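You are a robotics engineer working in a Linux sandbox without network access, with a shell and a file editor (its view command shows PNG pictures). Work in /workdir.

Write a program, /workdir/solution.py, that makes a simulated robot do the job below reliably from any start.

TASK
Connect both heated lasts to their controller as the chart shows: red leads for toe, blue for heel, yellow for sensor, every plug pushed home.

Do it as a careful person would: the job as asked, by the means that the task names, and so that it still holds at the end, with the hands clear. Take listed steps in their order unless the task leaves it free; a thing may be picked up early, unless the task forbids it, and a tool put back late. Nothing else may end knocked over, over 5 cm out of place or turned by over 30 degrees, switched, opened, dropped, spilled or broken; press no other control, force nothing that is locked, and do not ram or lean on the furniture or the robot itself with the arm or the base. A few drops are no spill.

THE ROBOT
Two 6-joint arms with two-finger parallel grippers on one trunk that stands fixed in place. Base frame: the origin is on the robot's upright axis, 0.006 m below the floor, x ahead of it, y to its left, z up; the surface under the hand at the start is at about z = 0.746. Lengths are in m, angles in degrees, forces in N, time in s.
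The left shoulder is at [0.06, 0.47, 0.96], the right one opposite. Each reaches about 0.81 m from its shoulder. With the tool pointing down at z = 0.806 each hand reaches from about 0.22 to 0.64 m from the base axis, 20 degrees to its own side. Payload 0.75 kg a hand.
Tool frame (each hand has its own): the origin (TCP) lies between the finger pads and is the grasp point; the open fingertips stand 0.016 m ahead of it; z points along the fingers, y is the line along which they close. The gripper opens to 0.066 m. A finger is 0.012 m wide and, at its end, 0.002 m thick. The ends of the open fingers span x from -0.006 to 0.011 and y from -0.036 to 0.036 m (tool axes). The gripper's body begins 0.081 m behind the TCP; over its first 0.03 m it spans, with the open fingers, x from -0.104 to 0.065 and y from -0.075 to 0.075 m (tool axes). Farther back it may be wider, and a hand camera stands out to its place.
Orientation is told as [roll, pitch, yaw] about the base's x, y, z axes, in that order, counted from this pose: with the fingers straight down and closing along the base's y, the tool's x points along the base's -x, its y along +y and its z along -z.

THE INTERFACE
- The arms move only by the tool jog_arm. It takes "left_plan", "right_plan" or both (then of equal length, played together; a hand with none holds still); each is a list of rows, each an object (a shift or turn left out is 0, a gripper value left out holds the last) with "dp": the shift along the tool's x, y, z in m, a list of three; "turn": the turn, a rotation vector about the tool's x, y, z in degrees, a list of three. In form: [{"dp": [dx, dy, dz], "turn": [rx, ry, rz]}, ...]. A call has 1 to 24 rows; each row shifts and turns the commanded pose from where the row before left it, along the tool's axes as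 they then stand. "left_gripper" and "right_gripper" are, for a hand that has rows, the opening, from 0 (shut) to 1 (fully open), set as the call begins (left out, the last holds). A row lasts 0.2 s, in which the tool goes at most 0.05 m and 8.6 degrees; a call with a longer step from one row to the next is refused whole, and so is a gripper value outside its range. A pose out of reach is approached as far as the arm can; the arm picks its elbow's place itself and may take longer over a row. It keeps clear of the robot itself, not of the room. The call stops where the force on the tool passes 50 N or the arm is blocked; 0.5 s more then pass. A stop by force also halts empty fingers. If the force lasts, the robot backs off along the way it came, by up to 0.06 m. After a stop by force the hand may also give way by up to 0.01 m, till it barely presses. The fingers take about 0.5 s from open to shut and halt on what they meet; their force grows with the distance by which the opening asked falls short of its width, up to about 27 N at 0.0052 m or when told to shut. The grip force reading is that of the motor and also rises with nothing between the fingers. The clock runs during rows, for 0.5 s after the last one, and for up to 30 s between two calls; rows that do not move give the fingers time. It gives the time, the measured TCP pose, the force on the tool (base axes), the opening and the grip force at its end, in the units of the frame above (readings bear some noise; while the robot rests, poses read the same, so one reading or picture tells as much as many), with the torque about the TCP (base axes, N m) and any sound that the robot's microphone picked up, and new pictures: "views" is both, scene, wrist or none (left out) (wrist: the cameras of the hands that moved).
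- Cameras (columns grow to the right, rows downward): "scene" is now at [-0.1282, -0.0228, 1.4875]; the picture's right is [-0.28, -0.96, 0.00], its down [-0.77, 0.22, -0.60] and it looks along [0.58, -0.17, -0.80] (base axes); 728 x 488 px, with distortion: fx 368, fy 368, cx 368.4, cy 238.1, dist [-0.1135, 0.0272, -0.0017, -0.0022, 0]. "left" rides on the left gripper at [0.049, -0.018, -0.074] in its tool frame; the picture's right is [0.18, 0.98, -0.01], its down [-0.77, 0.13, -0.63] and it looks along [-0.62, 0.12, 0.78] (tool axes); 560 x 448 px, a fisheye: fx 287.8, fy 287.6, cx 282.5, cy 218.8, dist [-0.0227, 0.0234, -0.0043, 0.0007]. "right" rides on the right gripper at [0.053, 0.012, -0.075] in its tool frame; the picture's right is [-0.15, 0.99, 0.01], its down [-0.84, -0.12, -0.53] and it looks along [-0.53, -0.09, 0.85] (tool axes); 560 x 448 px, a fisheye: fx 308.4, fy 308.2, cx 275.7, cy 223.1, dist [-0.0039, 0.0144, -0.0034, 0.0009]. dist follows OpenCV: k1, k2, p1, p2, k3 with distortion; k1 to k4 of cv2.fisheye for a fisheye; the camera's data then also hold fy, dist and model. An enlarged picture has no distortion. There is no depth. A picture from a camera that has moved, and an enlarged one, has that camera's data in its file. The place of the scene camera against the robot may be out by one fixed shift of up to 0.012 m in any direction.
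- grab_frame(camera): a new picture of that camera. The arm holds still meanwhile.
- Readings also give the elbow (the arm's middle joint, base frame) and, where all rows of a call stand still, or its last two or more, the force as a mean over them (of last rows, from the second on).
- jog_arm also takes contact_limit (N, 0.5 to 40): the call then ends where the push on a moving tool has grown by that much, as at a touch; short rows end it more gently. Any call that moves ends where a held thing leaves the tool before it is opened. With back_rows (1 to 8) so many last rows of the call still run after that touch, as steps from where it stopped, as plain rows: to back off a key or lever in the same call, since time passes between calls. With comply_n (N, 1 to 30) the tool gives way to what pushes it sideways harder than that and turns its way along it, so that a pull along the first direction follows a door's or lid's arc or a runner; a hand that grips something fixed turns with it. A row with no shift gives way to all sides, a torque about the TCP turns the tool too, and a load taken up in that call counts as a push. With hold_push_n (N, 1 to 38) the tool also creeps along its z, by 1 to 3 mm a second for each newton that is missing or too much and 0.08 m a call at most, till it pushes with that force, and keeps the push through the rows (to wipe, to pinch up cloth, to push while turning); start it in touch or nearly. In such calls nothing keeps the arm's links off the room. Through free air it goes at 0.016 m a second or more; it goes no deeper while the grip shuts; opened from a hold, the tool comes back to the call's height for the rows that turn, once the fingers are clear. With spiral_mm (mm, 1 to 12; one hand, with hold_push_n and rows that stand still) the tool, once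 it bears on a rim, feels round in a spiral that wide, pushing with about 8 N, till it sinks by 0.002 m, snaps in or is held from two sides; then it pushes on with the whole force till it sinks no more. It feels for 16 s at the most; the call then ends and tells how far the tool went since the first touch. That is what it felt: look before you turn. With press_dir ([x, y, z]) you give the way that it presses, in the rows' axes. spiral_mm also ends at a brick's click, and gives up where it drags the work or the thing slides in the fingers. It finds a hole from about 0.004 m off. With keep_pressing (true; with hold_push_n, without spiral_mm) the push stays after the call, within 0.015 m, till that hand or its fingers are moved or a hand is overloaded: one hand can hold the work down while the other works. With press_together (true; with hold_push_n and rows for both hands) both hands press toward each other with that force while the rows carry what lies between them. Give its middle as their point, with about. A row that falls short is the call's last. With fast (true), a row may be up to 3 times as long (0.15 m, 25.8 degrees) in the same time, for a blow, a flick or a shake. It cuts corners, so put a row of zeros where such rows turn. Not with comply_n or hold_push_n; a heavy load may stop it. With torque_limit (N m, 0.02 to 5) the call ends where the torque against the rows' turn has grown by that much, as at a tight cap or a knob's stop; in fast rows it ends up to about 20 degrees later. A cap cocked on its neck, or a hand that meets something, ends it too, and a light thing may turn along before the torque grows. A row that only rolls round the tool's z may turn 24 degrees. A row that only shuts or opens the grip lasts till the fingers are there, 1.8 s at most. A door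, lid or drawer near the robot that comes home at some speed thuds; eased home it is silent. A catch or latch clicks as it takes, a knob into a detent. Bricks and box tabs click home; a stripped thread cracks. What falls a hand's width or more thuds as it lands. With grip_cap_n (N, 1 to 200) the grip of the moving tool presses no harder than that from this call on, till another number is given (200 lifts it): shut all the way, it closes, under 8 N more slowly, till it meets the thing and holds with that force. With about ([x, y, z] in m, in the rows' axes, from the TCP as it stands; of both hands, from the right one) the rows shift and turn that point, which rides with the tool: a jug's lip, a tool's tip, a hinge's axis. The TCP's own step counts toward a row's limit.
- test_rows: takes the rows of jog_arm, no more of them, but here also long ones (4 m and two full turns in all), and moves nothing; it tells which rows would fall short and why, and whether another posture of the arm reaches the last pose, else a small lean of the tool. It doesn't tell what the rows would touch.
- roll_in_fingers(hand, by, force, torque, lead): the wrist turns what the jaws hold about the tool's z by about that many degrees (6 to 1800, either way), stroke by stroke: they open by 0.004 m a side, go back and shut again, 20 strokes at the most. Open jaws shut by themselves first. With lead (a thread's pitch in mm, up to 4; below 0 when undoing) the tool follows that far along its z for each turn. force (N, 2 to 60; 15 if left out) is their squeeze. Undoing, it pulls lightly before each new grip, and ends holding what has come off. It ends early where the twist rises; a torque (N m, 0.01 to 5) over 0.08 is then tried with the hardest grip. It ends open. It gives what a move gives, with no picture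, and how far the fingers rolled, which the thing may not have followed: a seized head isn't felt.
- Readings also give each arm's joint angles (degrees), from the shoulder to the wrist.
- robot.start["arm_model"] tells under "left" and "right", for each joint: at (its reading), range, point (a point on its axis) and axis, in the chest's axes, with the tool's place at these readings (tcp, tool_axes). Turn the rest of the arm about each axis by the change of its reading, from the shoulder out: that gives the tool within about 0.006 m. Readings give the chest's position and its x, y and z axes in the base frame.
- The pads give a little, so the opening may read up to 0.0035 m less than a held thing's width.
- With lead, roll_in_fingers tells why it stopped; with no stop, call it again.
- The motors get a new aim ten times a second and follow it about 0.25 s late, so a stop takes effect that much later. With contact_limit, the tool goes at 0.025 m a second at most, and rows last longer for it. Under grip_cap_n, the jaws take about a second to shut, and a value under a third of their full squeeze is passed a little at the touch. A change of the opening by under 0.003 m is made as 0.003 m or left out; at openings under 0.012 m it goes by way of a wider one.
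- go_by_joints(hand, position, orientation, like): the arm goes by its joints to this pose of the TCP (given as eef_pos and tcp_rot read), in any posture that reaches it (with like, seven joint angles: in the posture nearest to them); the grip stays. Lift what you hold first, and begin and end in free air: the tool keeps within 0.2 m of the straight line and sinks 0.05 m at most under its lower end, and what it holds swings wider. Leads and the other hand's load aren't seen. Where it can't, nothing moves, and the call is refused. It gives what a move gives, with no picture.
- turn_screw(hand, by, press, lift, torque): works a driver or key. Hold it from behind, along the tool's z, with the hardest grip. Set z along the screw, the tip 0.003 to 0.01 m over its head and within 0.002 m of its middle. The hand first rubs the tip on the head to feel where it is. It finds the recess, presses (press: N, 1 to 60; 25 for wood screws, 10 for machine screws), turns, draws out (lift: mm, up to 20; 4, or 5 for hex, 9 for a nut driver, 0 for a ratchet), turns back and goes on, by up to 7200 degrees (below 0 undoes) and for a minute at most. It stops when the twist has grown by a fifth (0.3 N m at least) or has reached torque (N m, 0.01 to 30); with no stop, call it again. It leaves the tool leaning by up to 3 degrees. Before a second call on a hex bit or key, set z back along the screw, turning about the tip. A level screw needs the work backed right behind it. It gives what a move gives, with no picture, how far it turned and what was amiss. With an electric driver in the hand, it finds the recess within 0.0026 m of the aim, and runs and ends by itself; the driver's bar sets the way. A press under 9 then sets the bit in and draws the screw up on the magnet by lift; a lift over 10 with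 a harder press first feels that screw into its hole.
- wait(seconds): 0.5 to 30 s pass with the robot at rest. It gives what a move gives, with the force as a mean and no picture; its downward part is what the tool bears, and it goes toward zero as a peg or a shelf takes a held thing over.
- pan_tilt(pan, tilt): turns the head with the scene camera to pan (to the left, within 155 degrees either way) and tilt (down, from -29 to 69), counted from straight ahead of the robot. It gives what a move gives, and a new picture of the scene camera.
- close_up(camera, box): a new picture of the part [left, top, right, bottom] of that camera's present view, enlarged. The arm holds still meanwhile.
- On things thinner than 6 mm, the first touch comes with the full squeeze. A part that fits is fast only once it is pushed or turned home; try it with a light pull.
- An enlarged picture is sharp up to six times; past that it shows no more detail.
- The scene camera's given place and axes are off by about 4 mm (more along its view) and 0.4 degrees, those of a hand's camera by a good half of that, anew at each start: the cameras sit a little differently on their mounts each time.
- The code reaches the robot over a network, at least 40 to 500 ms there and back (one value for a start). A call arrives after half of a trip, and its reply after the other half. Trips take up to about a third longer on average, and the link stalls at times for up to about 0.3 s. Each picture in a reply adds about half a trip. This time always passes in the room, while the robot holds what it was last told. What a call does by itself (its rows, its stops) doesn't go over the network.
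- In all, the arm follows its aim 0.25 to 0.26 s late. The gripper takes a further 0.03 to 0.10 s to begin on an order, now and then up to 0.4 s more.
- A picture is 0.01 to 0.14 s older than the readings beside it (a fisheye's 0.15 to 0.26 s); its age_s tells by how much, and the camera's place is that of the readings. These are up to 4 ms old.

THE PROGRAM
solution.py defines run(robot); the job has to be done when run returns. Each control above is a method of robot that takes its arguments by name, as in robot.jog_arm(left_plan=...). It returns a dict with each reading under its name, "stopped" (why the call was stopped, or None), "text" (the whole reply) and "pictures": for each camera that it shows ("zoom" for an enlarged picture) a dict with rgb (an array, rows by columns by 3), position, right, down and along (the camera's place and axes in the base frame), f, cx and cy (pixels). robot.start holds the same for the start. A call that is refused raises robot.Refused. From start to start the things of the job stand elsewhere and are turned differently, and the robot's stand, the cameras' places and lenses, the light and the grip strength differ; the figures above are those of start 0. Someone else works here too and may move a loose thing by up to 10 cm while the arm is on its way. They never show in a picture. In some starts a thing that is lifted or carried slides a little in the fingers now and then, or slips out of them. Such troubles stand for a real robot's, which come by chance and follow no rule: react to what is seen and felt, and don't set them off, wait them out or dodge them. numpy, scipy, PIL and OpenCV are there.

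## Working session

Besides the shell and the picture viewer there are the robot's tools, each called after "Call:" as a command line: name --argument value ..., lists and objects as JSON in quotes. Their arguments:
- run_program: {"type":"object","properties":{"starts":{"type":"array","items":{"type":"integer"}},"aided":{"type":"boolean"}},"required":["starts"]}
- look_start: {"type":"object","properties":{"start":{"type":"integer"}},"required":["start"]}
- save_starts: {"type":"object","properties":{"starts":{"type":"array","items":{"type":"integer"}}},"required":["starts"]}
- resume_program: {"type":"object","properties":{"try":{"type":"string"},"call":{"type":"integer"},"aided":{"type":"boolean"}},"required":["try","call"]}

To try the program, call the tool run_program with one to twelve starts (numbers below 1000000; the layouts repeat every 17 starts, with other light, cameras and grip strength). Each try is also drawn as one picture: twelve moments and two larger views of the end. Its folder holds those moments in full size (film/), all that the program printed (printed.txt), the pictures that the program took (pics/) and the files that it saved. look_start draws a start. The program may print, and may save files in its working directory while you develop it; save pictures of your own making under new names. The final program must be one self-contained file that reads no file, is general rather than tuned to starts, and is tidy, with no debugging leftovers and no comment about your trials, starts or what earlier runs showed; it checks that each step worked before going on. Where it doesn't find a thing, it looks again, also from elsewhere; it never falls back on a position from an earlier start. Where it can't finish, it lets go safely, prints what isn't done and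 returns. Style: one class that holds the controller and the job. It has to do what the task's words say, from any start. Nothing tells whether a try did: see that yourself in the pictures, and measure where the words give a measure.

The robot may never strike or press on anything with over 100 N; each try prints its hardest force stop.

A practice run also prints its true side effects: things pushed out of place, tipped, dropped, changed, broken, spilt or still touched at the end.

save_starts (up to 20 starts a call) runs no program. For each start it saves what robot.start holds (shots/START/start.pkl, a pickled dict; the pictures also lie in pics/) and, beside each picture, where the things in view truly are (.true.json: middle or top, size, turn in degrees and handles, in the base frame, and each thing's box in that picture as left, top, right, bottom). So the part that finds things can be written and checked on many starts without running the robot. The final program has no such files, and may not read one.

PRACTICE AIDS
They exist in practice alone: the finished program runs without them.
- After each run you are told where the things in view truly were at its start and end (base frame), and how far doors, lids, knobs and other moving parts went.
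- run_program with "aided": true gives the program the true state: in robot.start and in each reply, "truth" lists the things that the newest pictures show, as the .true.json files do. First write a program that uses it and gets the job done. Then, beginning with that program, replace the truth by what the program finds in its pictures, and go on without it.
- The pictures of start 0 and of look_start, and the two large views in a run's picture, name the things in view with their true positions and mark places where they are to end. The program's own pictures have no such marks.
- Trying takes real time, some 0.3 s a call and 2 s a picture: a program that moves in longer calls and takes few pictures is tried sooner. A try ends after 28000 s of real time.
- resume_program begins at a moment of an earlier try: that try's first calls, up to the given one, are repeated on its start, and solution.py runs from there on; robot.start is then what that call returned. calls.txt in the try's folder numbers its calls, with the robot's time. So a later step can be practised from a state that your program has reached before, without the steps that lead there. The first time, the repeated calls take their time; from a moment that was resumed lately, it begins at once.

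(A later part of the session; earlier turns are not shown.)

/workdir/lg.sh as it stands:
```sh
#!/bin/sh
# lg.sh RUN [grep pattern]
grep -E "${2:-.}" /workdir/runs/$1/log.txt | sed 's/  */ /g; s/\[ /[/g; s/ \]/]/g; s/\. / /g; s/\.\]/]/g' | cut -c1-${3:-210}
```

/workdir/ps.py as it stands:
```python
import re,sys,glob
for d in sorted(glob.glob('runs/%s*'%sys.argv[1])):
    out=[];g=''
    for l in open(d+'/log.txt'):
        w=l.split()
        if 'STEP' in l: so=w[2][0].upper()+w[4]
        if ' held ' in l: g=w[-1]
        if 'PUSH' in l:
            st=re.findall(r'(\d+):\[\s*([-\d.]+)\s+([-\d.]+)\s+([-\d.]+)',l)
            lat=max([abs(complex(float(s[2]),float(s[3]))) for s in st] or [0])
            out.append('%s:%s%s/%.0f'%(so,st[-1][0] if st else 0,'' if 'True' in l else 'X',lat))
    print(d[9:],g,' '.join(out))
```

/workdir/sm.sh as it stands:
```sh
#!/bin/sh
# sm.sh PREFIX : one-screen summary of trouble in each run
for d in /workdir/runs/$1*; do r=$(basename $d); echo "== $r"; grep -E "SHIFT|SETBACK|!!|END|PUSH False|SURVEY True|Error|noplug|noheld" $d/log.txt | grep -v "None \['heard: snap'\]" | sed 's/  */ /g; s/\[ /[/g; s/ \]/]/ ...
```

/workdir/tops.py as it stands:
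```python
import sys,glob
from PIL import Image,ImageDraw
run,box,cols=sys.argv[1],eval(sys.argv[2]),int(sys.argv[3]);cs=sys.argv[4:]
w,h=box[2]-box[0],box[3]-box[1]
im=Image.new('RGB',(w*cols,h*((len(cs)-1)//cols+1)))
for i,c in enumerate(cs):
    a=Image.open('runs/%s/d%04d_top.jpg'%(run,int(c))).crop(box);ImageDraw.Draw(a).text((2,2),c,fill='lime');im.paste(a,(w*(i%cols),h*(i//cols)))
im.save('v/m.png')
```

Call:
run_program --starts '[272,273,274,275,277,280,281,282,283,285,286,288]'

```text
start 272: the program ran to its end; ended at 807 s after 413 calls; force stops 0; side effects: none; picture: runs/041_start272/film.png
truly, at the start (base frame, m): red lead middle [0.368, 0.095, 0.749]; red plug middle [0.36, 0.268, 0.753], turned -45.0 degrees; red plug middle [0.325, -0.073, 0.753], turned 142.0 degrees; blue lead middle [0.534, 0.135, 0.749]; blue plug middle [0.522, 0.311, 0.753], turned -74.0 degrees; blue plug middle [0.55, -0.04, 0.753], turned -105.0 degrees; yellow lead middle [0.496, 0.045, 0.749]; yellow plug middle [0.501, 0.218, 0.753], turned -65.0 degrees; yellow plug middle [0.429, -0.116, 0.753], turned -145.0 degrees; red lead middle [0.438, -0.399, 0.749]; red plug middle [0.457, -0.233, 0.754], turned -111.0 degrees; red plug middle [0.487, -0.56, 0.753], turned -69.0 degrees; blue lead middle [0.463, -0.309, 0.749]; blue plug middle [0.35, -0.175, 0.753], turned -26.0 degrees; blue plug middle [0.56, -0.455, 0.753], turned -75.0 degrees; yellow lead middle [0.347, -0.414, 0.749]
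truly, at the end (base frame, m): red lead middle [0.453, 0.082, 0.779]; red plug middle [0.528, 0.184, 0.791], turned -4.0 degrees; red plug middle [0.545, -0.005, 0.791], turned 100.0 degrees; blue lead middle [0.459, 0.035, 0.774]; blue plug middle [0.533, 0.136, 0.791], turned 3.0 degrees; blue plug middle [0.549, -0.053, 0.791], turned -129.0 degrees; yellow lead middle [0.461, -0.013, 0.776]; yellow plug middle [0.539, 0.089, 0.791], turned -49.0 degrees; yellow plug middle [0.554, -0.101, 0.791], turned -125.0 degrees; red lead middle [0.487, -0.255, 0.768]; red plug middle [0.557, -0.149, 0.791], turned -2.0 degrees; red plug middle [0.573, -0.338, 0.791], turned -133.0 degrees; blue lead middle [0.489, -0.297, 0.77]; blue plug middle [0.561, -0.196, 0.791], turned -42.0 degrees; blue plug middle [0.577, -0.386, 0.791], turned -87.0 degrees; yellow lead middle [0.49, -0.343, 0.776]
All twelve plugs are home.

start 273: the program ran to its end; ended at 853 s after 453 calls; force stops 0; side effects: none; picture: runs/041_start273/film.png
truly, at the start (base frame, m): red lead middle [0.288, 0.092, 0.749]; red plug middle [0.333, 0.247, 0.751], turned -91.0 degrees; red plug middle [0.334, -0.068, 0.751], turned -96.0 degrees; blue lead middle [0.296, 0.101, 0.748]; blue plug middle [0.219, 0.257, 0.751], turned -27.0 degrees; blue plug middle [0.356, -0.062, 0.751], turned -119.0 degrees; yellow lead middle [0.458, 0.197, 0.748]; yellow plug middle [0.411, 0.367, 0.751], turned -94.0 degrees; yellow plug middle [0.483, 0.028, 0.751], turned -102.0 degrees; red lead middle [0.447, -0.225, 0.748]; red plug middle [0.457, -0.052, 0.751], turned -74.0 degrees; red plug middle [0.441, -0.399, 0.751], turned -121.0 degrees; blue lead middle [0.512, -0.313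, 0.748]; blue plug middle [0.494, -0.141, 0.751], turned -63.0 degrees; blue plug middle [0.558, -0.48, 0.751], turned -72.0 degrees; yellow lead middle [0.372, -0.343, 0.748]
truly, at the end (base frame, m): red lead middle [0.41, 0.151, 0.773]; red plug middle [0.469, 0.263, 0.786], turned 26.0 degrees; red plug middle [0.508, 0.069, 0.786], turned -163.0 degrees; blue lead middle [0.418, 0.106, 0.775]; blue plug middle [0.478, 0.22, 0.786], turned 53.0 degrees; blue plug middle [0.517, 0.026, 0.786], turned -83.0 degrees; yellow lead middle [0.428, 0.062, 0.771]; yellow plug middle [0.488, 0.176, 0.786], turned 27.0 degrees; yellow plug middle [0.527, -0.018, 0.786], turned 102.0 degrees; red lead middle [0.475, -0.174, 0.771]; red plug middle [0.534, -0.062, 0.786], turned 24.0 degrees; red plug middle [0.572, -0.256, 0.786], turned -119.0 degrees; blue lead middle [0.485, -0.218, 0.769]; blue plug middle [0.543, -0.106, 0.786], turned -79.0 degrees; blue plug middle [0.581, -0.3, 0.786], turned -80.0 degrees; yellow lead middle [0.492, -0.259, 0.772]
All twelve plugs are home.

start 274: the program ran to its end; ended at 801 s after 404 calls; force stops 0; side effects: none; picture: runs/041_start274/film.png
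truly, at the start (base frame, m): red lead middle [0.377, 0.13, 0.753]; red plug middle [0.41, 0.299, 0.756], turned -67.0 degrees; red plug middle [0.297, -0.022, 0.756], turned -129.0 degrees; blue lead middle [0.355, 0.103, 0.752]; blue plug middle [0.366, 0.277, 0.756], turned -52.0 degrees; blue plug middle [0.335, -0.068, 0.756], turned -134.0 degrees; yellow lead middle [0.492, 0.024, 0.752]; yellow plug middle [0.473, 0.201, 0.756], turned -82.0 degrees; yellow plug middle [0.508, -0.153, 0.756], turned -136.0 degrees; red lead middle [0.38, -0.236, 0.752]; red plug middle [0.394, -0.063, 0.756], turned -71.0 degrees; red plug middle [0.324, -0.399, 0.756], turned -172.0 degrees; blue lead middle [0.384, -0.366, 0.752]; blue plug middle [0.441, -0.2, 0.756], turned -93.0 degrees; blue plug middle [0.329, -0.532, 0.756], turned -125.0 degrees; yellow lead middle [0.265, -0.321, 0.752]
truly, at the end (base frame, m): red lead middle [0.487, 0.08, 0.775]; red plug middle [0.587, 0.159, 0.792], turned -66.0 degrees; red plug middle [0.547, -0.029, 0.792], turned 80.0 degrees; blue lead middle [0.477, 0.037, 0.777]; blue plug middle [0.577, 0.113, 0.792], turned -86.0 degrees; blue plug middle [0.537, -0.075, 0.792], turned 81.0 degrees; yellow lead middle [0.468, -0.01, 0.773]; yellow plug middle [0.568, 0.067, 0.792], turned -61.0 degrees; yellow plug middle [0.53, -0.121, 0.792], turned -174.0 degrees; red lead middle [0.418, -0.245, 0.777]; red plug middle [0.518, -0.167, 0.792], turned -1.0 degrees; red plug middle [0.478, -0.355, 0.792], turned 108.0 degrees; blue lead middle [0.409, -0.29, 0.775]; blue plug middle [0.508, -0.213, 0.792], turned -6.0 degrees; blue plug middle [0.468, -0.401, 0.792], turned 142.0 degrees; yellow lead middle [0.398, -0.334,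 0.779]
All twelve plugs are home.

start 275: the program ran to its end; ended at 939 s after 486 calls; force stops 2, the hardest at 50 N; side effects: none; picture: runs/041_start275/film.png
truly, at the start (base frame, m): red lead middle [0.357, 0.098, 0.749]; red plug middle [0.402, 0.251, 0.752], turned -174.0 degrees; red plug middle [0.333, -0.067, 0.752], turned 4.0 degrees; blue lead middle [0.213, 0.144, 0.748]; blue plug middle [0.206, 0.314, 0.752], turned -93.0 degrees; blue plug middle [0.257, -0.022, 0.752], turned -115.0 degrees; yellow lead middle [0.383, 0.169, 0.749]; yellow plug middle [0.3, 0.321, 0.752], turned -144.0 degrees; yellow plug middle [0.392, 0.003, 0.752], turned -33.0 degrees; red lead middle [0.479, -0.362, 0.748]; red plug middle [0.48, -0.192, 0.752], turned -107.0 degrees; red plug middle [0.533, -0.52, 0.752], turned -96.0 degrees; blue lead middle [0.403, -0.256, 0.748]; blue plug middle [0.434, -0.099, 0.752], turned -87.0 degrees; blue plug middle [0.47, -0.407, 0.752], turned -81.0 degrees; yellow lead middle [0.383, -0.348, 0.748]
truly, at the end (base frame, m): red lead middle [0.36, 0.145, 0.771]; red plug middle [0.421, 0.254, 0.787], turned 48.0 degrees; red plug middle [0.45, 0.06, 0.787], turned -179.0 degrees; blue lead middle [0.362, 0.103, 0.773]; blue plug middle [0.427, 0.209, 0.787], turned -62.0 degrees; blue plug middle [0.456, 0.015, 0.787], turned -94.0 degrees; yellow lead middle [0.374, 0.065, 0.769]; yellow plug middle [0.436, 0.165, 0.787], turned -39.0 degrees; yellow plug middle [0.465, -0.029, 0.787], turned -81.0 degrees; red lead middle [0.41, -0.166, 0.773]; red plug middle [0.469, -0.074, 0.787], turned 21.0 degrees; red plug middle [0.497, -0.268, 0.787], turned -155.0 degrees; blue lead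 middle [0.414, -0.222, 0.764]; blue plug middle [0.475, -0.119, 0.786], turned 17.0 degrees; blue plug middle [0.504, -0.314, 0.787], turned -82.0 degrees; yellow lead middle [0.419, -0.269, 0.768]
All twelve plugs are home.

start 277: the program ran to its end; ended at 1366 s after 609 calls; force stops 0; side effects: none; picture: runs/041_start277/film.png
truly, at the start (base frame, m): red lead middle [0.439, 0.081, 0.74]; red plug middle [0.466, 0.251, 0.742], turned -167.0 degrees; red plug middle [0.441, -0.092, 0.742], turned -5.0 degrees; blue lead middle [0.393, 0.214, 0.74]; blue plug middle [0.256, 0.31, 0.742], turned -43.0 degrees; blue plug middle [0.481, 0.068, 0.742], turned -72.0 degrees; yellow lead middle [0.506, 0.083, 0.738]; yellow plug middle [0.494, 0.258, 0.742], turned -6.0 degrees; yellow plug middle [0.522, -0.083, 0.742], turned -140.0 degrees; red lead middle [0.54, -0.295, 0.738]; red plug middle [0.53, -0.12, 0.742], turned -66.0 degrees; red plug middle [0.571, -0.465, 0.742], turned 147.0 degrees; blue lead middle [0.408, -0.224, 0.738]; blue plug middle [0.342, -0.063, 0.742], turned -21.0 degrees; blue plug middle [0.5, -0.369, 0.742], turned -48.0 degrees; yellow lead middle [0.491, -0.294, 0.739]
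truly, at the end (base frame, m): red lead middle [0.432, 0.118, 0.764]; red plug middle [0.496, 0.226, 0.777], turned 5.0 degrees; red plug middle [0.528, 0.033, 0.777], turned 179.0 degrees; blue lead middle [0.44, 0.07, 0.761]; blue plug middle [0.503, 0.181, 0.777], turned -55.0 degrees; blue plug middle [0.535, -0.012, 0.777], turned 100.0 degrees; yellow lead middle [0.448, 0.031, 0.763]; yellow plug middle [0.511, 0.136, 0.777], turned 57.0 degrees; yellow plug middle [0.543, -0.057, 0.777], turned -116.0 degrees; red lead middle [0.505, -0.221, 0.771]; red plug middle [0.55, -0.102, 0.777], turned -81.0 degrees; red plug middle [0.581, -0.296, 0.777], turned -80.0 degrees; blue lead middle [0.514, -0.229, 0.772]; blue plug middle [0.557, -0.147, 0.777], turned -80.0 degrees; blue plug middle [0.588, -0.339, 0.777], turned -85.0 degrees; yellow lead middle [0.503, -0.297, 0.756]
All twelve plugs are home.

start 280: the program ran to its end; ended at 896 s after 448 calls; force stops 0; side effects: none; picture: runs/041_start280/film.png
truly, at the start (base frame, m): red lead middle [0.289, 0.28, 0.736]; red plug middle [0.292, 0.451, 0.74], turned -109.0 degrees; red plug middle [0.291, 0.111, 0.74], turned -87.0 degrees; blue lead middle [0.35, 0.193, 0.738]; blue plug middle [0.354, 0.355, 0.74], turned -123.0 degrees; blue plug middle [0.433, 0.045, 0.74], turned 124.0 degrees; yellow lead middle [0.348, 0.268, 0.736]; yellow plug middle [0.398, 0.438, 0.74], turned -66.0 degrees; yellow plug middle [0.328, 0.093, 0.74], turned -114.0 degrees; red lead middle [0.305, -0.182, 0.736]; red plug middle [0.26, -0.03, 0.74], turned -16.0 degrees; red plug middle [0.257, -0.336, 0.74], turned -172.0 degrees; blue lead middle [0.439, -0.221, 0.736]; blue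 plug middle [0.425, -0.048, 0.74], turned -68.0 degrees; blue plug middle [0.463, -0.396, 0.74], turned -144.0 degrees; yellow lead middle [0.38, -0.281, 0.736]
truly, at the end (base frame, m): red lead middle [0.406, 0.218, 0.762]; red plug middle [0.488, 0.312, 0.776], turned 1.0 degrees; red plug middle [0.488, 0.122, 0.777], turned 162.0 degrees; blue lead middle [0.407, 0.168, 0.759]; blue plug middle [0.489, 0.265, 0.777], turned 58.0 degrees; blue plug middle [0.488, 0.074, 0.777], turned 160.0 degrees; yellow lead middle [0.406, 0.122, 0.761]; yellow plug middle [0.491, 0.217, 0.777], turned 40.0 degrees; yellow plug middle [0.491, 0.026, 0.777], turned 137.0 degrees; red lead middle [0.408, -0.125, 0.762]; red plug middle [0.488, -0.021, 0.777], turned 15.0 degrees; red plug middle [0.488, -0.212, 0.777], turned 111.0 degrees; blue lead middle [0.406, -0.169, 0.76]; blue plug middle [0.488, -0.069, 0.777], turned -8.0 degrees; blue plug middle [0.487, -0.26, 0.777], turned 160.0 degrees; yellow lead middle [0.405, -0.213, 0.762]
All twelve plugs are home.

start 281: the program ran to its end; ended at 843 s after 430 calls; force stops 0; side effects: none; picture: runs/041_start281/film.png
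truly, at the start (base frame, m): red lead middle [0.361, 0.23, 0.753]; red plug middle [0.397, 0.391, 0.756], turned 163.0 degrees; red plug middle [0.332, 0.068, 0.757], turned -29.0 degrees; blue lead middle [0.52, 0.159, 0.751]; blue plug middle [0.514, 0.327, 0.754], turned -85.0 degrees; blue plug middle [0.517, -0.015, 0.754], turned -105.0 degrees; yellow lead middle [0.355, 0.182, 0.752]; yellow plug middle [0.343, 0.356, 0.755], turned -70.0 degrees; yellow plug middle [0.341, 0.007, 0.754], turned -102.0 degrees; red lead middle [0.359, -0.261, 0.752]; red plug middle [0.383, -0.092, 0.755], turned -79.0 degrees; red plug middle [0.328, -0.432, 0.754], turned -26.0 degrees; blue lead middle [0.382, -0.212, 0.757]; blue plug middle [0.47, -0.104, 0.755], turned -159.0 degrees; blue plug middle [0.44, -0.339, 0.755], turned -43.0 degrees; yellow lead middle [0.365, -0.3, 0.753]
truly, at the end (base frame, m): red lead middle [0.451, 0.166, 0.777]; red plug middle [0.537, 0.255, 0.789], turned 29.0 degrees; red plug middle [0.523, 0.059, 0.789], turned -88.0 degrees; blue lead middle [0.448, 0.119, 0.774]; blue plug middle [0.534, 0.211, 0.789], turned 34.0 degrees; blue plug middle [0.522, 0.014, 0.789], turned 153.0 degrees; yellow lead middle [0.444, 0.073, 0.776]; yellow plug middle [0.533, 0.166, 0.789], turned -5.0 degrees; yellow plug middle [0.521, -0.031, 0.789], turned 92.0 degrees; red lead middle [0.43, -0.166, 0.775]; red plug middle [0.515, -0.076, 0.789], turned 9.0 degrees; red plug middle [0.502, -0.272, 0.789], turned 162.0 degrees; blue lead middle [0.427, -0.216, 0.772]; blue plug middle [0.512, -0.12, 0.789], turned -13.0 degrees; blue plug middle [0.499, -0.317, 0.789], turned 140.0 degrees; yellow lead middle [0.422, -0.258, 0.775]
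All twelve plugs are home.

start 282: the program ran to its end; ended at 1252 s after 609 calls; force stops 0; side effects: none; picture: runs/041_start282/film.png
truly, at the start (base frame, m): red lead middle [0.309, 0.188, 0.748]; red plug middle [0.249, 0.352, 0.752], turned -39.0 degrees; red plug middle [0.39, 0.033, 0.752], turned -92.0 degrees; blue lead middle [0.323, 0.3, 0.748]; blue plug middle [0.327, 0.472, 0.752], turned -90.0 degrees; blue plug middle [0.365, 0.134, 0.752], turned -96.0 degrees; yellow lead middle [0.423, 0.299, 0.749]; yellow plug middle [0.371, 0.461, 0.752], turned 80.0 degrees; yellow plug middle [0.485, 0.135, 0.752], turned -93.0 degrees; red lead middle [0.497, -0.216, 0.75]; red plug middle [0.521, -0.045, 0.752], turned 50.0 degrees; red plug middle [0.515, -0.389, 0.752], turned -79.0 degrees; blue lead middle [0.496, -0.208, 0.749]; blue plug middle [0.478, -0.039, 0.752], turned -77.0 degrees; blue plug middle [0.555, -0.355, 0.752], turned -44.0 degrees; yellow lead middle [0.318, -0.241, 0.748]
truly, at the end (base frame, m): red lead middle [0.417, 0.234, 0.778]; red plug middle [0.484, 0.336, 0.789], turned -163.0 degrees; red plug middle [0.507, 0.147, 0.788], turned -4.0 degrees; blue lead middle [0.419, 0.193, 0.777]; blue plug middle [0.489, 0.289, 0.789], turned 32.0 degrees; blue plug middle [0.512, 0.1, 0.789], turned -124.0 degrees; yellow lead middle [0.428, 0.147, 0.77]; yellow plug middle [0.497, 0.242, 0.789], turned -39.0 degrees; yellow plug middle [0.52, 0.053, 0.789], turned -112.0 degrees; red lead middle [0.458, -0.099, 0.775]; red plug middle [0.524, 0.005, 0.789], turned -12.0 degrees; red plug middle [0.547, -0.185, 0.789], turned -124.0 degrees; blue lead middle [0.465, -0.149, 0.77];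 blue plug middle [0.529, -0.042, 0.789], turned 36.0 degrees; blue plug middle [0.553, -0.232, 0.789], turned 134.0 degrees; yellow lead middle [0.466, -0.197, 0.774]
All twelve plugs are home.

start 283: the program ran to its end; ended at 820 s after 425 calls; force stops 0; side effects: none; picture: runs/041_start283/film.png
truly, at the start (base frame, m): red lead middle [0.3, 0.166, 0.741]; red plug middle [0.251, 0.314, 0.745], turned -53.0 degrees; red plug middle [0.234, 0.017, 0.745], turned -149.0 degrees; blue lead middle [0.394, 0.224, 0.742]; blue plug middle [0.406, 0.389, 0.745], turned -99.0 degrees; blue plug middle [0.454, 0.072, 0.745], turned -103.0 degrees; yellow lead middle [0.357, 0.223, 0.741]; yellow plug middle [0.368, 0.4, 0.745], turned -64.0 degrees; yellow plug middle [0.345, 0.046, 0.745], turned -131.0 degrees; red lead middle [0.299, -0.265, 0.741]; red plug middle [0.269, -0.097, 0.745], turned -55.0 degrees; red plug middle [0.266, -0.428, 0.745], turned 175.0 degrees; blue lead middle [0.438, -0.293, 0.743]; blue plug middle [0.466, -0.147, 0.746], turned -152.0 degrees; blue plug middle [0.449, -0.461, 0.745], turned -81.0 degrees; yellow lead middle [0.402, -0.186, 0.741]
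truly, at the end (base frame, m): red lead middle [0.386, 0.203, 0.769]; red plug middle [0.461, 0.305, 0.782], turned 29.0 degrees; red plug middle [0.477, 0.114, 0.782], turned -169.0 degrees; blue lead middle [0.392, 0.154, 0.765]; blue plug middle [0.465, 0.258, 0.782], turned 24.0 degrees; blue plug middle [0.481, 0.067, 0.782], turned 157.0 degrees; yellow lead middle [0.394, 0.109, 0.767]; yellow plug middle [0.47, 0.211, 0.782], turned 60.0 degrees; yellow plug middle [0.486, 0.02, 0.782], turned 174.0 degrees; red lead middle [0.414, -0.133, 0.768]; red plug middle [0.488, -0.027, 0.782], turned 57.0 degrees; red plug middle [0.503, -0.219, 0.782], turned 105.0 degrees; blue lead middle [0.426, -0.165, 0.763]; blue plug middle [0.492, -0.075, 0.782], turned 6.0 degrees; blue plug middle [0.507, -0.266, 0.782], turned -172.0 degrees; yellow lead middle [0.421, -0.224, 0.767]
All twelve plugs are home.

start 285: the program ran to its end; ended at 824 s after 389 calls; force stops 0; side effects: none; picture: runs/041_start285/film.png
truly, at the start (base frame, m): red lead middle [0.369, 0.241, 0.752]; red plug middle [0.337, 0.38, 0.756], turned -70.0 degrees; red plug middle [0.283, 0.103, 0.756], turned -118.0 degrees; blue lead middle [0.496, 0.337, 0.752]; blue plug middle [0.523, 0.496, 0.756], turned -127.0 degrees; blue plug middle [0.523, 0.171, 0.756], turned -137.0 degrees; yellow lead middle [0.421, 0.254, 0.752]; yellow plug middle [0.444, 0.428, 0.756], turned -158.0 degrees; yellow plug middle [0.421, 0.079, 0.756], turned -95.0 degrees; red lead middle [0.386, -0.131, 0.752]; red plug middle [0.455, 0.027, 0.756], turned -108.0 degrees; red plug middle [0.331, -0.296, 0.756], turned -110.0 degrees; blue lead middle [0.397, -0.281, 0.752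]; blue plug middle [0.438, -0.114, 0.756], turned -65.0 degrees; blue plug middle [0.406, -0.451, 0.756], turned -133.0 degrees; yellow lead middle [0.312, -0.177, 0.752]
truly, at the end (base frame, m): red lead middle [0.459, 0.235, 0.779]; red plug middle [0.547, 0.331, 0.793], turned -95.0 degrees; red plug middle [0.529, 0.139, 0.793], turned 142.0 degrees; blue lead middle [0.453, 0.195, 0.774]; blue plug middle [0.541, 0.284, 0.792], turned -10.0 degrees; blue plug middle [0.525, 0.092, 0.793], turned 150.0 degrees; yellow lead middle [0.448, 0.144, 0.777]; yellow plug middle [0.54, 0.236, 0.793], turned 53.0 degrees; yellow plug middle [0.523, 0.045, 0.793], turned -179.0 degrees; red lead middle [0.426, -0.087, 0.778]; red plug middle [0.516, -0.002, 0.793], turned 83.0 degrees; red plug middle [0.497, -0.192, 0.793], turned 161.0 degrees; blue lead middle [0.422, -0.137, 0.776]; blue plug middle [0.512, -0.048, 0.793], turned 2.0 degrees; blue plug middle [0.494, -0.24, 0.793], turned 144.0 degrees; yellow lead middle [0.416, -0.184, 0.78]
All twelve plugs are home.

start 286: the program ran to its end; ended at 881 s after 472 calls; force stops 3, the hardest at 50 N; side effects: wj right toe lead b on the floor; picture: runs/041_start286/film.png
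truly, at the start (base frame, m): red lead middle [0.354, 0.196, 0.737]; red plug middle [0.405, 0.363, 0.741], turned -94.0 degrees; red plug middle [0.311, 0.028, 0.741], turned -118.0 degrees; blue lead middle [0.479, 0.157, 0.739]; blue plug middle [0.515, 0.321, 0.742], turned -117.0 degrees; blue plug middle [0.513, -0.01, 0.741], turned -112.0 degrees; yellow lead middle [0.47, 0.296, 0.737]; yellow plug middle [0.426, 0.466, 0.741], turned -40.0 degrees; yellow plug middle [0.514, 0.128, 0.741], turned -137.0 degrees; red lead middle [0.354, -0.189, 0.74]; red plug middle [0.302, -0.028, 0.741], turned -79.0 degrees; red plug middle [0.332, -0.356, 0.741], turned -116.0 degrees; blue lead middle [0.481, -0.246, 0.737]; blue plug middle [0.459, -0.073, 0.741], turned -76.0 degrees; blue plug middle [0.483, -0.42, 0.741], turned -104.0 degrees; yellow lead middle [0.363, -0.241, 0.737]
truly, at the end (base frame, m): red lead middle [0.458, 0.212, 0.765]; red plug middle [0.538, 0.311, 0.776], turned 27.0 degrees; red plug middle [0.541, 0.116, 0.776], turned -126.0 degrees; blue lead middle [0.459, 0.167, 0.761]; blue plug middle [0.538, 0.265, 0.776], turned -31.0 degrees; blue plug middle [0.54, 0.07, 0.776], turned -150.0 degrees; yellow lead middle [0.459, 0.123, 0.763]; yellow plug middle [0.541, 0.22, 0.776], turned 37.0 degrees; yellow plug middle [0.544, 0.025, 0.776], turned 159.0 degrees; red lead middle [0.217, -0.015, 0.062]; red plug middle [0.17, -0.093, 0.063], turned 107.0 degrees; blue lead middle [0.463, -0.164, 0.759]; blue plug middle [0.543, -0.066, 0.776], turned -2.0 degrees; blue plug middle [0.544, -0.262, 0.776], turned 164.0 degrees; yellow lead middle [0.464, -0.208, 0.762]; yellow plug middle [0.544, -0.112, 0.776], turned -27.0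 degrees
Not done: the red plug for the controller's right side is not in.
Not done: the yellow plug for the controller's right side is not pushed home.
Not done: the red plug for the right last is not in.

start 288: the program ran to its end; ended at 906 s after 426 calls; force stops 0; side effects: none; picture: runs/041_start288/film.png
truly, at the start (base frame, m): red lead middle [0.426, 0.167, 0.739]; red plug middle [0.476, 0.315, 0.743], turned -107.0 degrees; red plug middle [0.469, 0.005, 0.743], turned -89.0 degrees; blue lead middle [0.501, 0.046, 0.739]; blue plug middle [0.517, 0.22, 0.743], turned -57.0 degrees; blue plug middle [0.486, -0.127, 0.743], turned -117.0 degrees; yellow lead middle [0.288, 0.112, 0.739]; yellow plug middle [0.353, 0.257, 0.743], turned -87.0 degrees; yellow plug middle [0.35, -0.015, 0.743], turned -69.0 degrees; red lead middle [0.357, -0.217, 0.74]; red plug middle [0.363, -0.06, 0.743], turned 176.0 degrees; red plug middle [0.419, -0.349, 0.743], turned 15.0 degrees; blue lead middle [0.488, -0.239, 0.739]; blue plug middle [0.424, -0.09, 0.743], turned -32.0 degrees; blue plug middle [0.446, -0.393, 0.743], turned -136.0 degrees; yellow lead middle [0.35, -0.346, 0.741]
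truly, at the end (base frame, m): red lead middle [0.461, 0.103, 0.761]; red plug middle [0.548, 0.195, 0.777], turned 0.0 degrees; red plug middle [0.534, -0.001, 0.778], turned 168.0 degrees; blue lead middle [0.458, 0.059, 0.764]; blue plug middle [0.545, 0.149, 0.778], turned -4.0 degrees; blue plug middle [0.531, -0.046, 0.778], turned -138.0 degrees; yellow lead middle [0.454, 0.009, 0.766]; yellow plug middle [0.544, 0.104, 0.778], turned -15.0 degrees; yellow plug middle [0.53, -0.091, 0.778], turned -170.0 degrees; red lead middle [0.439, -0.232, 0.767]; red plug middle [0.524, -0.137, 0.778], turned 35.0 degrees; red plug middle [0.509, -0.332, 0.778], turned 145.0 degrees; blue lead middle [0.434, -0.274, 0.76]; blue plug middle [0.521, -0.182, 0.778], turned 1.0 degrees; blue plug middle [0.506, -0.377, 0.778], turned 119.0 degrees; yellow lead middle [0.431, -0.316, 0.761]
All twelve plugs are home.
```

```bash
cd /workdir; ./sm.sh 041_start286 170; ./sm.sh 041_start275 170; ./sm.sh 041_start277 130; ./sm.sh 041_start282 130
```

```text
== 041_start286
 110 PUSH False [-0.8 3.9 -2.3] 6:[-0.5 6.9 -3.3] end [-1 7.7 -3.2]
 130 STEP left yellow 5 cost 3.5 at [-44.6 127.6 -32.6] [-82.9] grasp [-15 22 0] z15 SHIFT-shift [-90 127.6 -32.6] [-87.8]
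 225 PUSH False [0.4 0 -0.2] 6:[0.4 0.1 -0.3] end [0.4 -0 -0.3]
 356 !! jog_arm stopped in row 4 (right hand): the held thing left the tool; the commanded pose is now the measured one ['stopped in row 4 (right hand): the held thing le
 356 PUSH False [3.1 -0.3 -0.8] 6:[3.4 -0.3 -0.9] 11:[3.6 -0.3 -0.9] 15:[3.8 -0.5 -0.8] 19:[4 -0.7 -0.8] 23:[4.1 -0.5 -0.8] 25:[4.2 0.1 -0.9] 25:[22 9.2 22.6] end [22 9.2
 363 STEP right yellow 8 cost 0.6 at [-22.8 -113.6 0] [0] grasp [-30 0 -0] z11 SHIFT-press 
 374 !! jog_arm stopped in row 4 (right hand): the force on the tool passed its limit at 50 N 
 374 PUSH False [-6.8 -0.2 -1] 6:[-6 -0.1 -1] 11:[-5.5 -0.1 -0.9] 15:[-5.1 -0.2 -1] 19:[-4.1 -0.3 -1] 23:[-4.6 -0.1 -0.8] end [-4.6 -0.1 -0.8]
 381 STEP right yellow 8 cost 0.6 at [-20.1 -113.6 0] [0] grasp [-30 0 -0] z11 SHIFT-press 
 391 !! jog_arm stopped in row 4 (right hand): the force on the tool passed its limit at 50 N 
 391 PUSH False [-5.3 0.1 -1] 6:[-4.9 0.2 -1] 11:[-4.3 0.4 -1.1] 15:[-3.7 0.3 -1.3] 19:[-3.1 0.4 -0.9] end [-3.1 0.4 -0.9]
 398 STEP right yellow 8 cost 0.6 at [-17.8 -113.6 0] [0] grasp [-30 0 -0] z11 SHIFT-press 
 408 !! jog_arm stopped in row 4 (right hand): the force on the tool passed its limit at 50 N 
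 408 PUSH False [-2.7 0.3 -0.3] 6:[-2.7 0.2 -0.2] 11:[-2.5 0.1 -0.3] 15:[-2 0.4 -0.7] 19:[-2 0.5 -0.5] end [-2 0.5 -0.5]
 415 STEP right red 9 cost 2.9 at [-238.5 -264.7 -32.6] [-144.5] grasp [0 12 -0] z13 SHIFT-shift [-200 -144.7 -32.6] [176.7]
 434 STEP right red 6 cost 3.8 at [-67.4 1.7 -32.6] [179.5] grasp [15 -12 -0] z14 SHIFT-shift [-200 1.7 -32.6] [149.3]
 447 !! jog_arm None ['heard: thud, thud']
 472 SURVEY True home [0, 1, 2, 3, 4, 5, 7, 10, 11] [8] ['r##', 'b##', 'b##', 'y##', 'y##'] t=1057
 472 END 9 missing [6, 8, 9] steps 16 t=1057
== 041_start275
 122 STEP right red 6 cost 4.7 at [-21 -143.8 -32.3] [-35.3] grasp [-42 0 -0] z10 SHIFT-shift [-90 -143.8 -32.3] [-23.5]
 167 STEP right blue 7 cost 6.3 at [-64.9 -16.6 -32.3] [34.2] grasp [-15 -32 -0] z17 SHIFT-shift [-90 -96.6 -32.3] [66.3]
 173 SETBACK the fingers did not close on the plug's sides
 180 STEP right red 6 cost 7.6 at [-138 -65.8 -32.3] [31.2] grasp [-15 0 -0] z9 SHIFT-drag [-200 -65.8 -32.3] [11.8]
 200 SURVEY True home [0, 3, 9, 10] ['r##', 'ro#', 'b#o', 'boo', 'yoo', 'yoo'] t=455
 223 !! jog_arm stopped in row 4 (right hand): the force on the tool passed its limit at 50 N 
 223 PUSH False [0.5 0.9 -0.9] 6:[3.5 1 -1.1] 11:[4.3 1.6 -2.8] 15:[5.9 0.4 -3.8] 19:[6 0.5 -3.8] 23:[6.3 0.5 -3.9] 25:[7.3 1.3 -4.6] 25:[6.9 0.4 -5.1] end [6.9 0.4 -5.1]
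 230 STEP right blue 7 cost 0.6 at [-23 -67.6 0] [0] grasp [-30 0 -0] z12 SHIFT-press 
 243 !! jog_arm stopped in row 3 (right hand): the force on the tool passed its limit at 50 N 
 268 PUSH False [-0.5 0.6 0.7] 6:[0.5 0.5 0.9] end [0.6 0.5 0.7]
 319 STEP left yellow 5 cost 7.2 at [-91.2 86 -32.3] [-54.3] grasp [-15 0 -0] z9 SHIFT-drag [-160 126 -32.3] [-55.5]
 340 SURVEY True home [0, 2, 3, 6, 7, 9, 10] ['r##', 'r##', 'b##', 'boo', 'yoo', 'y#o'] t=753
 486 END 12 missing [] steps 17 t=1077
== 041_start277
 40 STEP right yellow 5 cost 3.9 at [-38.9 1.8 -32.5] [-61.2] grasp [-15 22 0] z15 SHIFT-shift [-160 41.8 -32.5] [-90.1]
 57 STEP left red 0 cost 2.7 at [-39.4 338.5 -32.5] [65.4] grasp [-42 -12 -0] z13 SHIFT-shift [-90 378.5 -32.5] [85.3]
 74 STEP right red 9 cost 4.7 at [-51.7 -384.2 -32.5] [-77.5] grasp [0 22 -0] z15 SHIFT-shift [-125 -344.2 -32.5] [-113.8]
 91 STEP right yellow 11 cost 4.3 at [-33.5 -354.1 -32.5] [-78.1] grasp [-15 22 0] z15 SHIFT-shift [-200 -354.1 -32.5] [-127.2]
 108 STEP right red 6 cost 5.6 at [-77.9 -191.7 -32.5] [74.9] grasp [-30 0 -0] z9 SHIFT-drag [-200 -231.7 -32.5] [51.1]
 124 SURVEY True home [] ['roo', 'roo', 'boo', 'boo', 'yoo', 'yoo'] t=315
 342 STEP right red 6 cost 2.4 at [-65.7 -79.8 -32.5] [56] grasp [-15 -12 0] z14 SHIFT-shift [-90 -39.8 -32.5] [70.1]
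 495 SETBACK the pin did not go in
 497 !! jog_arm None ['heard: pop']
 505 STEP right blue 7 cost 3.8 at [-59.7 -66.3 -32.5] [-9.1] grasp [-15 12 -0] z14 SHIFT-shift [-125 -26.3 -32.5] [59]
 523 STEP right blue 7 cost 2.8 at [-113.4 -30 -32.5] [27.3] grasp [-15 0 -0] z11 SHIFT-shift [-90 -70 -32.5] [40.1]
 574 SETBACK the plug sits badly in the fingers
 609 END 12 missing [] steps 23 t=1752
== 041_start282
 63 STEP right blue 7 cost 2.2 at [-66.7 -51.6 -34.1] [46.9] grasp [-30 0 -0] z11 SHIFT-shift [-90 -51.6 -34.1] [74]
 143 STEP right red 6 cost 4.8 at [-25.2 -71.6 -34.1] [63.8] grasp [-15 -22 -0] z15 SHIFT-shift [-200 8.4 -34.1] [111.1]
 354 PUSH False [0.2 -4.4 -2.1] 6:[0.4 -4.3 -2.5] end [0.2 -4.9 -2.6]
 372 SETBACK the pin did not go in
 390 SETBACK the fingers did not close on the plug's sides
 398 STEP left red 0 cost 3.0 at [-27.6 335.7 -34.1] [-25.2] grasp [-42 12 0] z12 SHIFT-shift [-90 335.7 -34.1] [61.7]
 405 SETBACK the fingers did not close on the plug's sides
 413 STEP left red 0 cost 3.7 at [-102.6 346.1 -34.1] [37] grasp [-15 0 -0] z9 SHIFT-drag [-200 266.1 -34.1] [21.8]
 449 SURVEY True home [1, 2, 4, 5, 6, 7, 9, 10] ['r##', 'ro?', 'b##', 'b##', 'y##', 'yoo'] t=1149
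 504 STEP left red 3 cost 4.3 at [-177.9 201.9 -34.1] [-57.8] grasp [-0] z8 SHIFT-drag [-200 241.9 -34.1] [-33.7]
 540 SURVEY True home [1, 2, 4, 5, 6, 7, 8, 9, 10, 11] ['r##', 'ro?', 'b##', 'b##', 'y##', 'y##'] t=1341
 540 STEP left red 3 cost 4.1 at [-157.8 161.8 -34.1] [-55.5] grasp [-15 0 -0] z9 SHIFT-drag [-200 201.8 -34.1] [-7.7]
 556 SURVEY True home [1, 2, 4, 5, 6, 7, 8, 9, 10, 11] ['r##', 'roo', 'b##', 'b##', 'y##', 'y##'] t=1392
 609 END 12 missing [] steps 20 t=1517
```

```bash
cd /workdir && awk '$1>=335 && $1<=450' runs/041_start286/log.txt | sed 's/  */ /g; s/\[ /[/g; s/ \]/]/g; s/\. / /g; s/\.\]/]/g' | cut -c1-140 | grep -v "^ *3[89][0-9] \(mv\|plug\)"; python tops.py 041_start286 "(480,120,1140,530)" 2 40 415 434 $(ls runs/041_start286/*top* | sed 's/.*d0//; s/_top.jpg//' | tail -1)
```

```text
 335 mv [-0.6 -1.8 -1.1] [-4 -3 3]
 336 plug [0.87] [-0.4 -0.1 -0.3] [-1.2 -0.5 0.1]
 337 mv [-0.5 -0.7 -1.6] [-4 -4 4]
 338 grip 0.0134 32.5
 339 mv [-0.3 -1.1 -0.9] [7 6 -7]
 340 held [0.84] [0 0.4 0.5] [-0 0.1 -0.5] c0 0.0134 32.5
 342 mv [-1.5 0.1 1.2] [-6 -7 3]
 343 held [0.69, 0.67, 0.66, 0.44, 0.52, 0.51] [-0.4 0.3 0.8] [-0 -2.1 1.1] c-1 0.0133 32.9
 343 ring 0.72 [-0.2 0.5 0.2] plug [-58.4 4.3 1.7] [-0.3 -2 1.4]
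 344 mv [-1 1.9 0.3] [-8 -7 2]
 345 mv [-0 -0.2 0.2] [-8 -7 3]
 346 held [0.75, 0.76, 0.56, 0.41, 0.59, 0.22] [0.2 -0.2 -0.7] [0 2.1 -0.5] c0 0.0134 32.8
 346 ring 0.45 [-0 -0.1 -0.3] plug [-39.4 -0.2 -0] [0.2 1.7 -0.3]
 347 mv [-2.2 -0.6 -2] [-2 -2 3]
 348 mv [0.2 0.6 1.4] [-8 -6 3]
 349 mv [-0.8 -0.3 -0.7] [-9 -6 3]
 356 !! jog_arm stopped in row 4 (right hand): the held thing left the tool; the commanded pose is now the measured one ['stopped in row 4 (
 356 PUSH False [3.1 -0.3 -0.8] 6:[3.4 -0.3 -0.9] 11:[3.6 -0.3 -0.9] 15:[3.8 -0.5 -0.8] 19:[4 -0.7 -0.8] 23:[4.1 -0.5 -0.8] 25:[4.2 0.1 -0.9
 358 mv [0.1 -0.6 -2.7] [9 9 -6]
 359 mv [-0.7 0.1 0.6] [1 2 -5]
 363 SURVEY False home [0, 1, 2, 3, 4, 5, 7, 10, 11] [8] ['r##', 'roo', 'b##', 'b##', 'y##', 'y##'] t=782
 363 STEP right yellow 8 cost 0.6 at [-22.8 -113.6 0] [0 0 0] grasp [-30 0 -0] z11 SHIFT-press 
 364 mv [1.7 -1 0.1] [-7 -9 2]
 365 mv [1.2 -2.3 -0.5] [-8 -8 3]
 366 plug [0.83] [1.9 -0.7 -1] [14.8 -2.7 3.4]
 367 mv [0.8 -0.7 -0.6] [-9 -8 2]
 368 mv [0.2 -0.1 -0.1] [-8 -8 4]
 369 grip 0.0132 32.7
 374 !! jog_arm stopped in row 4 (right hand): the force on the tool passed its limit at 50 N (the readings are from after the stop); the co
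 374 PUSH False [-6.8 -0.2 -1] 6:[-6 -0.1 -1] 11:[-5.5 -0.1 -0.9] 15:[-5.1 -0.2 -1] 19:[-4.1 -0.3 -1] 23:[-4.6 -0.1 -0.8] end [-4.6 -0.1 -0.
 376 mv [-0.5 -1.4 -3.4] [8 8 -4]
 377 mv [0.9 -2.6 1.6] [0 1 -5]
 381 SURVEY False home [0, 1, 2, 3, 4, 5, 7, 10, 11] [8] ['r##', 'roo', 'b##', 'b##', 'y##', 'y##'] t=820
 381 STEP right yellow 8 cost 0.6 at [-20.1 -113.6 0] [0 0 0] grasp [-30 0 -0] z11 SHIFT-press 
 387 grip 0.0132 32.8
 391 !! jog_arm stopped in row 4 (right hand): the force on the tool passed its limit at 50 N (the readings are from after the stop); the co
 391 PUSH False [-5.3 0.1 -1] 6:[-4.9 0.2 -1] 11:[-4.3 0.4 -1.1] 15:[-3.7 0.3 -1.3] 19:[-3.1 0.4 -0.9] end [-3.1 0.4 -0.9]
 398 SURVEY False home [0, 1, 2, 3, 4, 5, 7, 10, 11] [8] ['r##', 'roo', 'b##', 'b##', 'y##', 'y##'] t=852
 398 STEP right yellow 8 cost 0.6 at [-17.8 -113.6 0] [0 0 0] grasp [-30 0 -0] z11 SHIFT-press 
 400 mv [0.3 -0.2 -0.3] [-9 -8 3]
 401 plug [0.88] [0.8 0.9 -0.2] [0 -1.7 -0.3]
 402 mv [-1 0.2 -0.1] [-8 -8 4]
 403 mv [-1.4 0.5 0.1] [-9 -7 3]
 404 grip 0.0132 33.1
 408 !! jog_arm stopped in row 4 (right hand): the force on the tool passed its limit at 50 N (the readings are from after the stop); the co
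 408 PUSH False [-2.7 0.3 -0.3] 6:[-2.7 0.2 -0.2] 11:[-2.5 0.1 -0.3] 15:[-2 0.4 -0.7] 19:[-2 0.5 -0.5] end [-2 0.5 -0.5]
 410 mv [-0 -1.3 -3.4] [10 9 -6]
 411 mv [1.2 -1.6 1.5] [1 2 -5]
 415 SURVEY False home [0, 1, 2, 3, 4, 5, 7, 10, 11] [8] ['r##', 'roo', 'b##', 'b##', 'y##', 'y##'] t=883
 415 STEP right red 9 cost 2.9 at [-238.5 -264.7 -32.6] [-0 -0 -144.5] grasp [0 12 -0] z13 SHIFT-shift [-200 -144.7 -32.6] [0 0 176.7]
 417 mv [-1.3 -1.8 -1.8] [1 1 4]
 418 plug [0.95] [0.7 1.7 -4.6] [-2.9 0.5 -3.7]
 419 mv [-0.2 -0.1 -1.7] [-5 -4 3]
 420 plug [0.87] [-0.1 0.6 1] [5.9 0.6 0.8]
 421 mv [-1.6 0.3 -0] [-2 0 12]
 422 grip 0.0132 33.2
 423 mv [0.7 0.2 0.5] [-2 -0 -7]
 424 held [0.92] [-0.5 0.4 2.4] [-0 0.4 -0] c4 0.0132 32.8
 425 mv [0.6 -1.5 -1.2] [1 2 4]
 426 mv [-0.4 -1.4 -0.9] [0 1 3]
 428 mv [1.3 0.7 -0.4] [1 -1 -6]
 430 mv [-0.8 -0.5 2.6] [-0 1 -5]
 434 SURVEY False home [0, 1, 2, 3, 4, 5, 7, 10, 11] [8] ['r##', 'roo', 'b##', 'b##', 'y##', 'y##'] t=929
 434 STEP right red 6 cost 3.8 at [-67.4 1.7 -32.6] [0 0 179.5] grasp [15 -12 -0] z14 SHIFT-shift [-200 1.7 -32.6] [0 0 149.3]
 436 mv [-0.3 0.5 1] [-11 -13 2]
 437 plug [0.92] [1.5 0.8 -2.7] [-5.6 3.7 0.5]
 438 mv [1 1.1 1] [-8 -10 4]
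 439 plug [0.96] [0.2 0.3 0.1] [-0.6 -0.1 -0.1]
 440 mv [-0.3 0.6 0.4] [-7 -8 3]
 441 grip 0.0133 32.9
 442 mv [-2.3 1.5 -3.7] [11 14 -6]
 443 held [0.89] [0.1 0.5 -0.1] [0 -0.1 -0.4] c1 0.0133 33.2
 444 mv [-1 -1.3 -1.5] [-1 -3 3]
 445 mv [0.5 -2 -0.4] [1 -1 4]
 447 !! jog_arm None ['heard: thud, thud']
 447 mv [-0.3 -1 -2.6] [1 0 -5]
 449 mv [-0.2 0.2 -2.1] [-4 2 -4]Traceback (most recent call last):
  File "/workdir/tops.py", line 7, in <module>
    a=Image.open('runs/%s/d%04d_top.jpg'%(run,int(c))).crop(box);ImageDraw.Draw(a).text((2,2),c,fill='lime');im.paste(a,(w*(i%cols),h*(i//cols)))
      ~~~~~~~~~~^^^^^^^^^^^^^^^^^^^^^^^^^^^^^^^^^^^^^^
    fp = builtins.open(filename, "rb")
FileNotFoundError: [Errno 2] No such file or directory: 'runs/041_start286/d0040_top.jpg'
```

View /workdir/v/m.png

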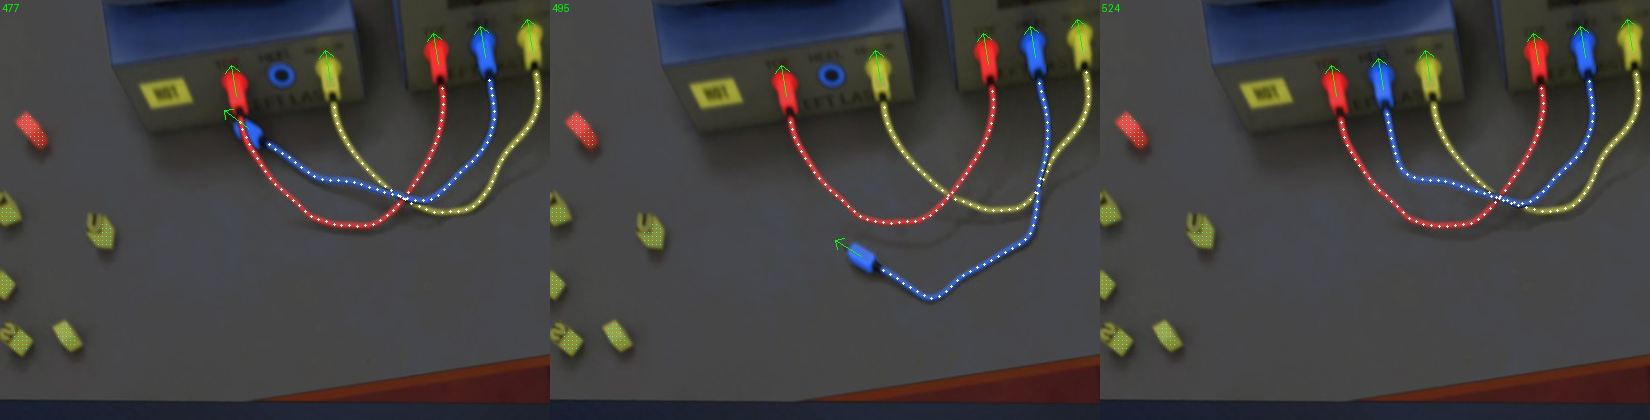

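```bash
cd /workdir && python tops.py 041_start286 "(480,120,1140,530)" 2 415 434; ls runs/041_start286/film | tr '\n' ' '; sed -n '369,375p;404,408p' runs/041_start286/calls.txt | cut -c1-260; python ps.py 041_start286; ./lg.sh 041_start286 "PUSH" 230 | cut -c1-200 | head -12
```

```text
00_0s.png 01_40s.png 02_72s.png 03_111s.png 04_166s.png 05_207s.png 06_294s.png 07_371s.png 08_515s.png 09_707s.png 10_788s.png 11_881s.png 369 666.5 s jog_arm
370 667.9 s jog_arm
371 669.2 s jog_arm
372 670.6 s jog_arm
373 671.9 s jog_arm
374 673.5 s jog_arm
375 675.9 s jog_arm
404 734.0 s jog_arm
405 735.4 s jog_arm
406 736.8 s jog_arm
407 738.1 s jog_arm
408 739.7 s jog_arm
start286 33.2 L1:15/0 R10:15/0 R7:6X/8 R7:15/0 L4:11/0 L2:15/1 L5:6X/0 L5:15/1 L0:15/1 L3:19/1 R11:19/1 R8:25X/24 R8:23X/1 R8:19X/1 R8:19X/1
 57 PUSH True [1.6 -0 0.2] 6:[3.3 0.1 0.4] 11:[4.7 0 0.1] 15:[7.6 0.2 0.2] end [7.9 -0 0.3]
 84 PUSH True [2 0.2 0.4] 6:[3.6 -0 0.3] 11:[5.1 -0.1 0.3] 15:[7.2 -0.1 0.4] end [7.2 0 0.4]
 110 PUSH False [-0.8 3.9 -2.3] 6:[-0.5 6.9 -3.3] end [-1 7.7 -3.2]
 123 PUSH True [1.3 0 -0.3] 6:[3.8 -0.1 -0.2] 11:[7.5 0 0] 15:[9.5 -0.1 -0.3] end [9.2 0 -0.3]
 168 PUSH True [1.5 -0.2 -0.1] 6:[3.7 -0.2 -0.2] 11:[7.7 0 -0.1] end [7.7 -0.3 -0.1]
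 197 PUSH True [3 -0.2 0.5] 6:[6 0.1 0.7] 11:[9.7 0.4 0.7] 15:[12.3 0.1 0.8] end [12.4 -0.2 0.8]
 225 PUSH False [0.4 0 -0.2] 6:[0.4 0.1 -0.3] end [0.4 -0 -0.3]
 238 PUSH True [2.3 0.2 0.2] 6:[6 0.5 0.4] 11:[8.5 0.6 0.2] 15:[13 0.5 0.3] end [12.7 0.2 0.5]
 266 PUSH True [1.6 -0.2 0.8] 6:[3.4 0.2 0.6] 11:[5.9 0.2 1] 15:[7.7 0.3 0.9] end [7.7 -0.1 0.8]
 296 PUSH True [1.5 -0.2 0.4] 6:[2.9 -0.2 0.5] 11:[4 -0.2 0.2] 15:[6.7 0.2 0.5] 19:[8.7 -0.2 0.4] end [8.5 -0.5 0.5]
 324 PUSH True [2.9 0.1 0.3] 6:[5.5 0 0.5] 11:[7.3 0.1 0.3] 15:[10 -0.1 0.4] 19:[12.4 -0.1 0.8] end [12.3 0.1 0.6]
 356 PUSH False [3.1 -0.3 -0.8] 6:[3.4 -0.3 -0.9] 11:[3.6 -0.3 -0.9] 15:[3.8 -0.5 -0.8] 19:[4 -0.7 -0.8] 23:[4.1 -0.5 -0.8] 25:[4.2 0.1 -0.9] 25:[22 9.2 22.6] end [22 9.2 22.6]
```

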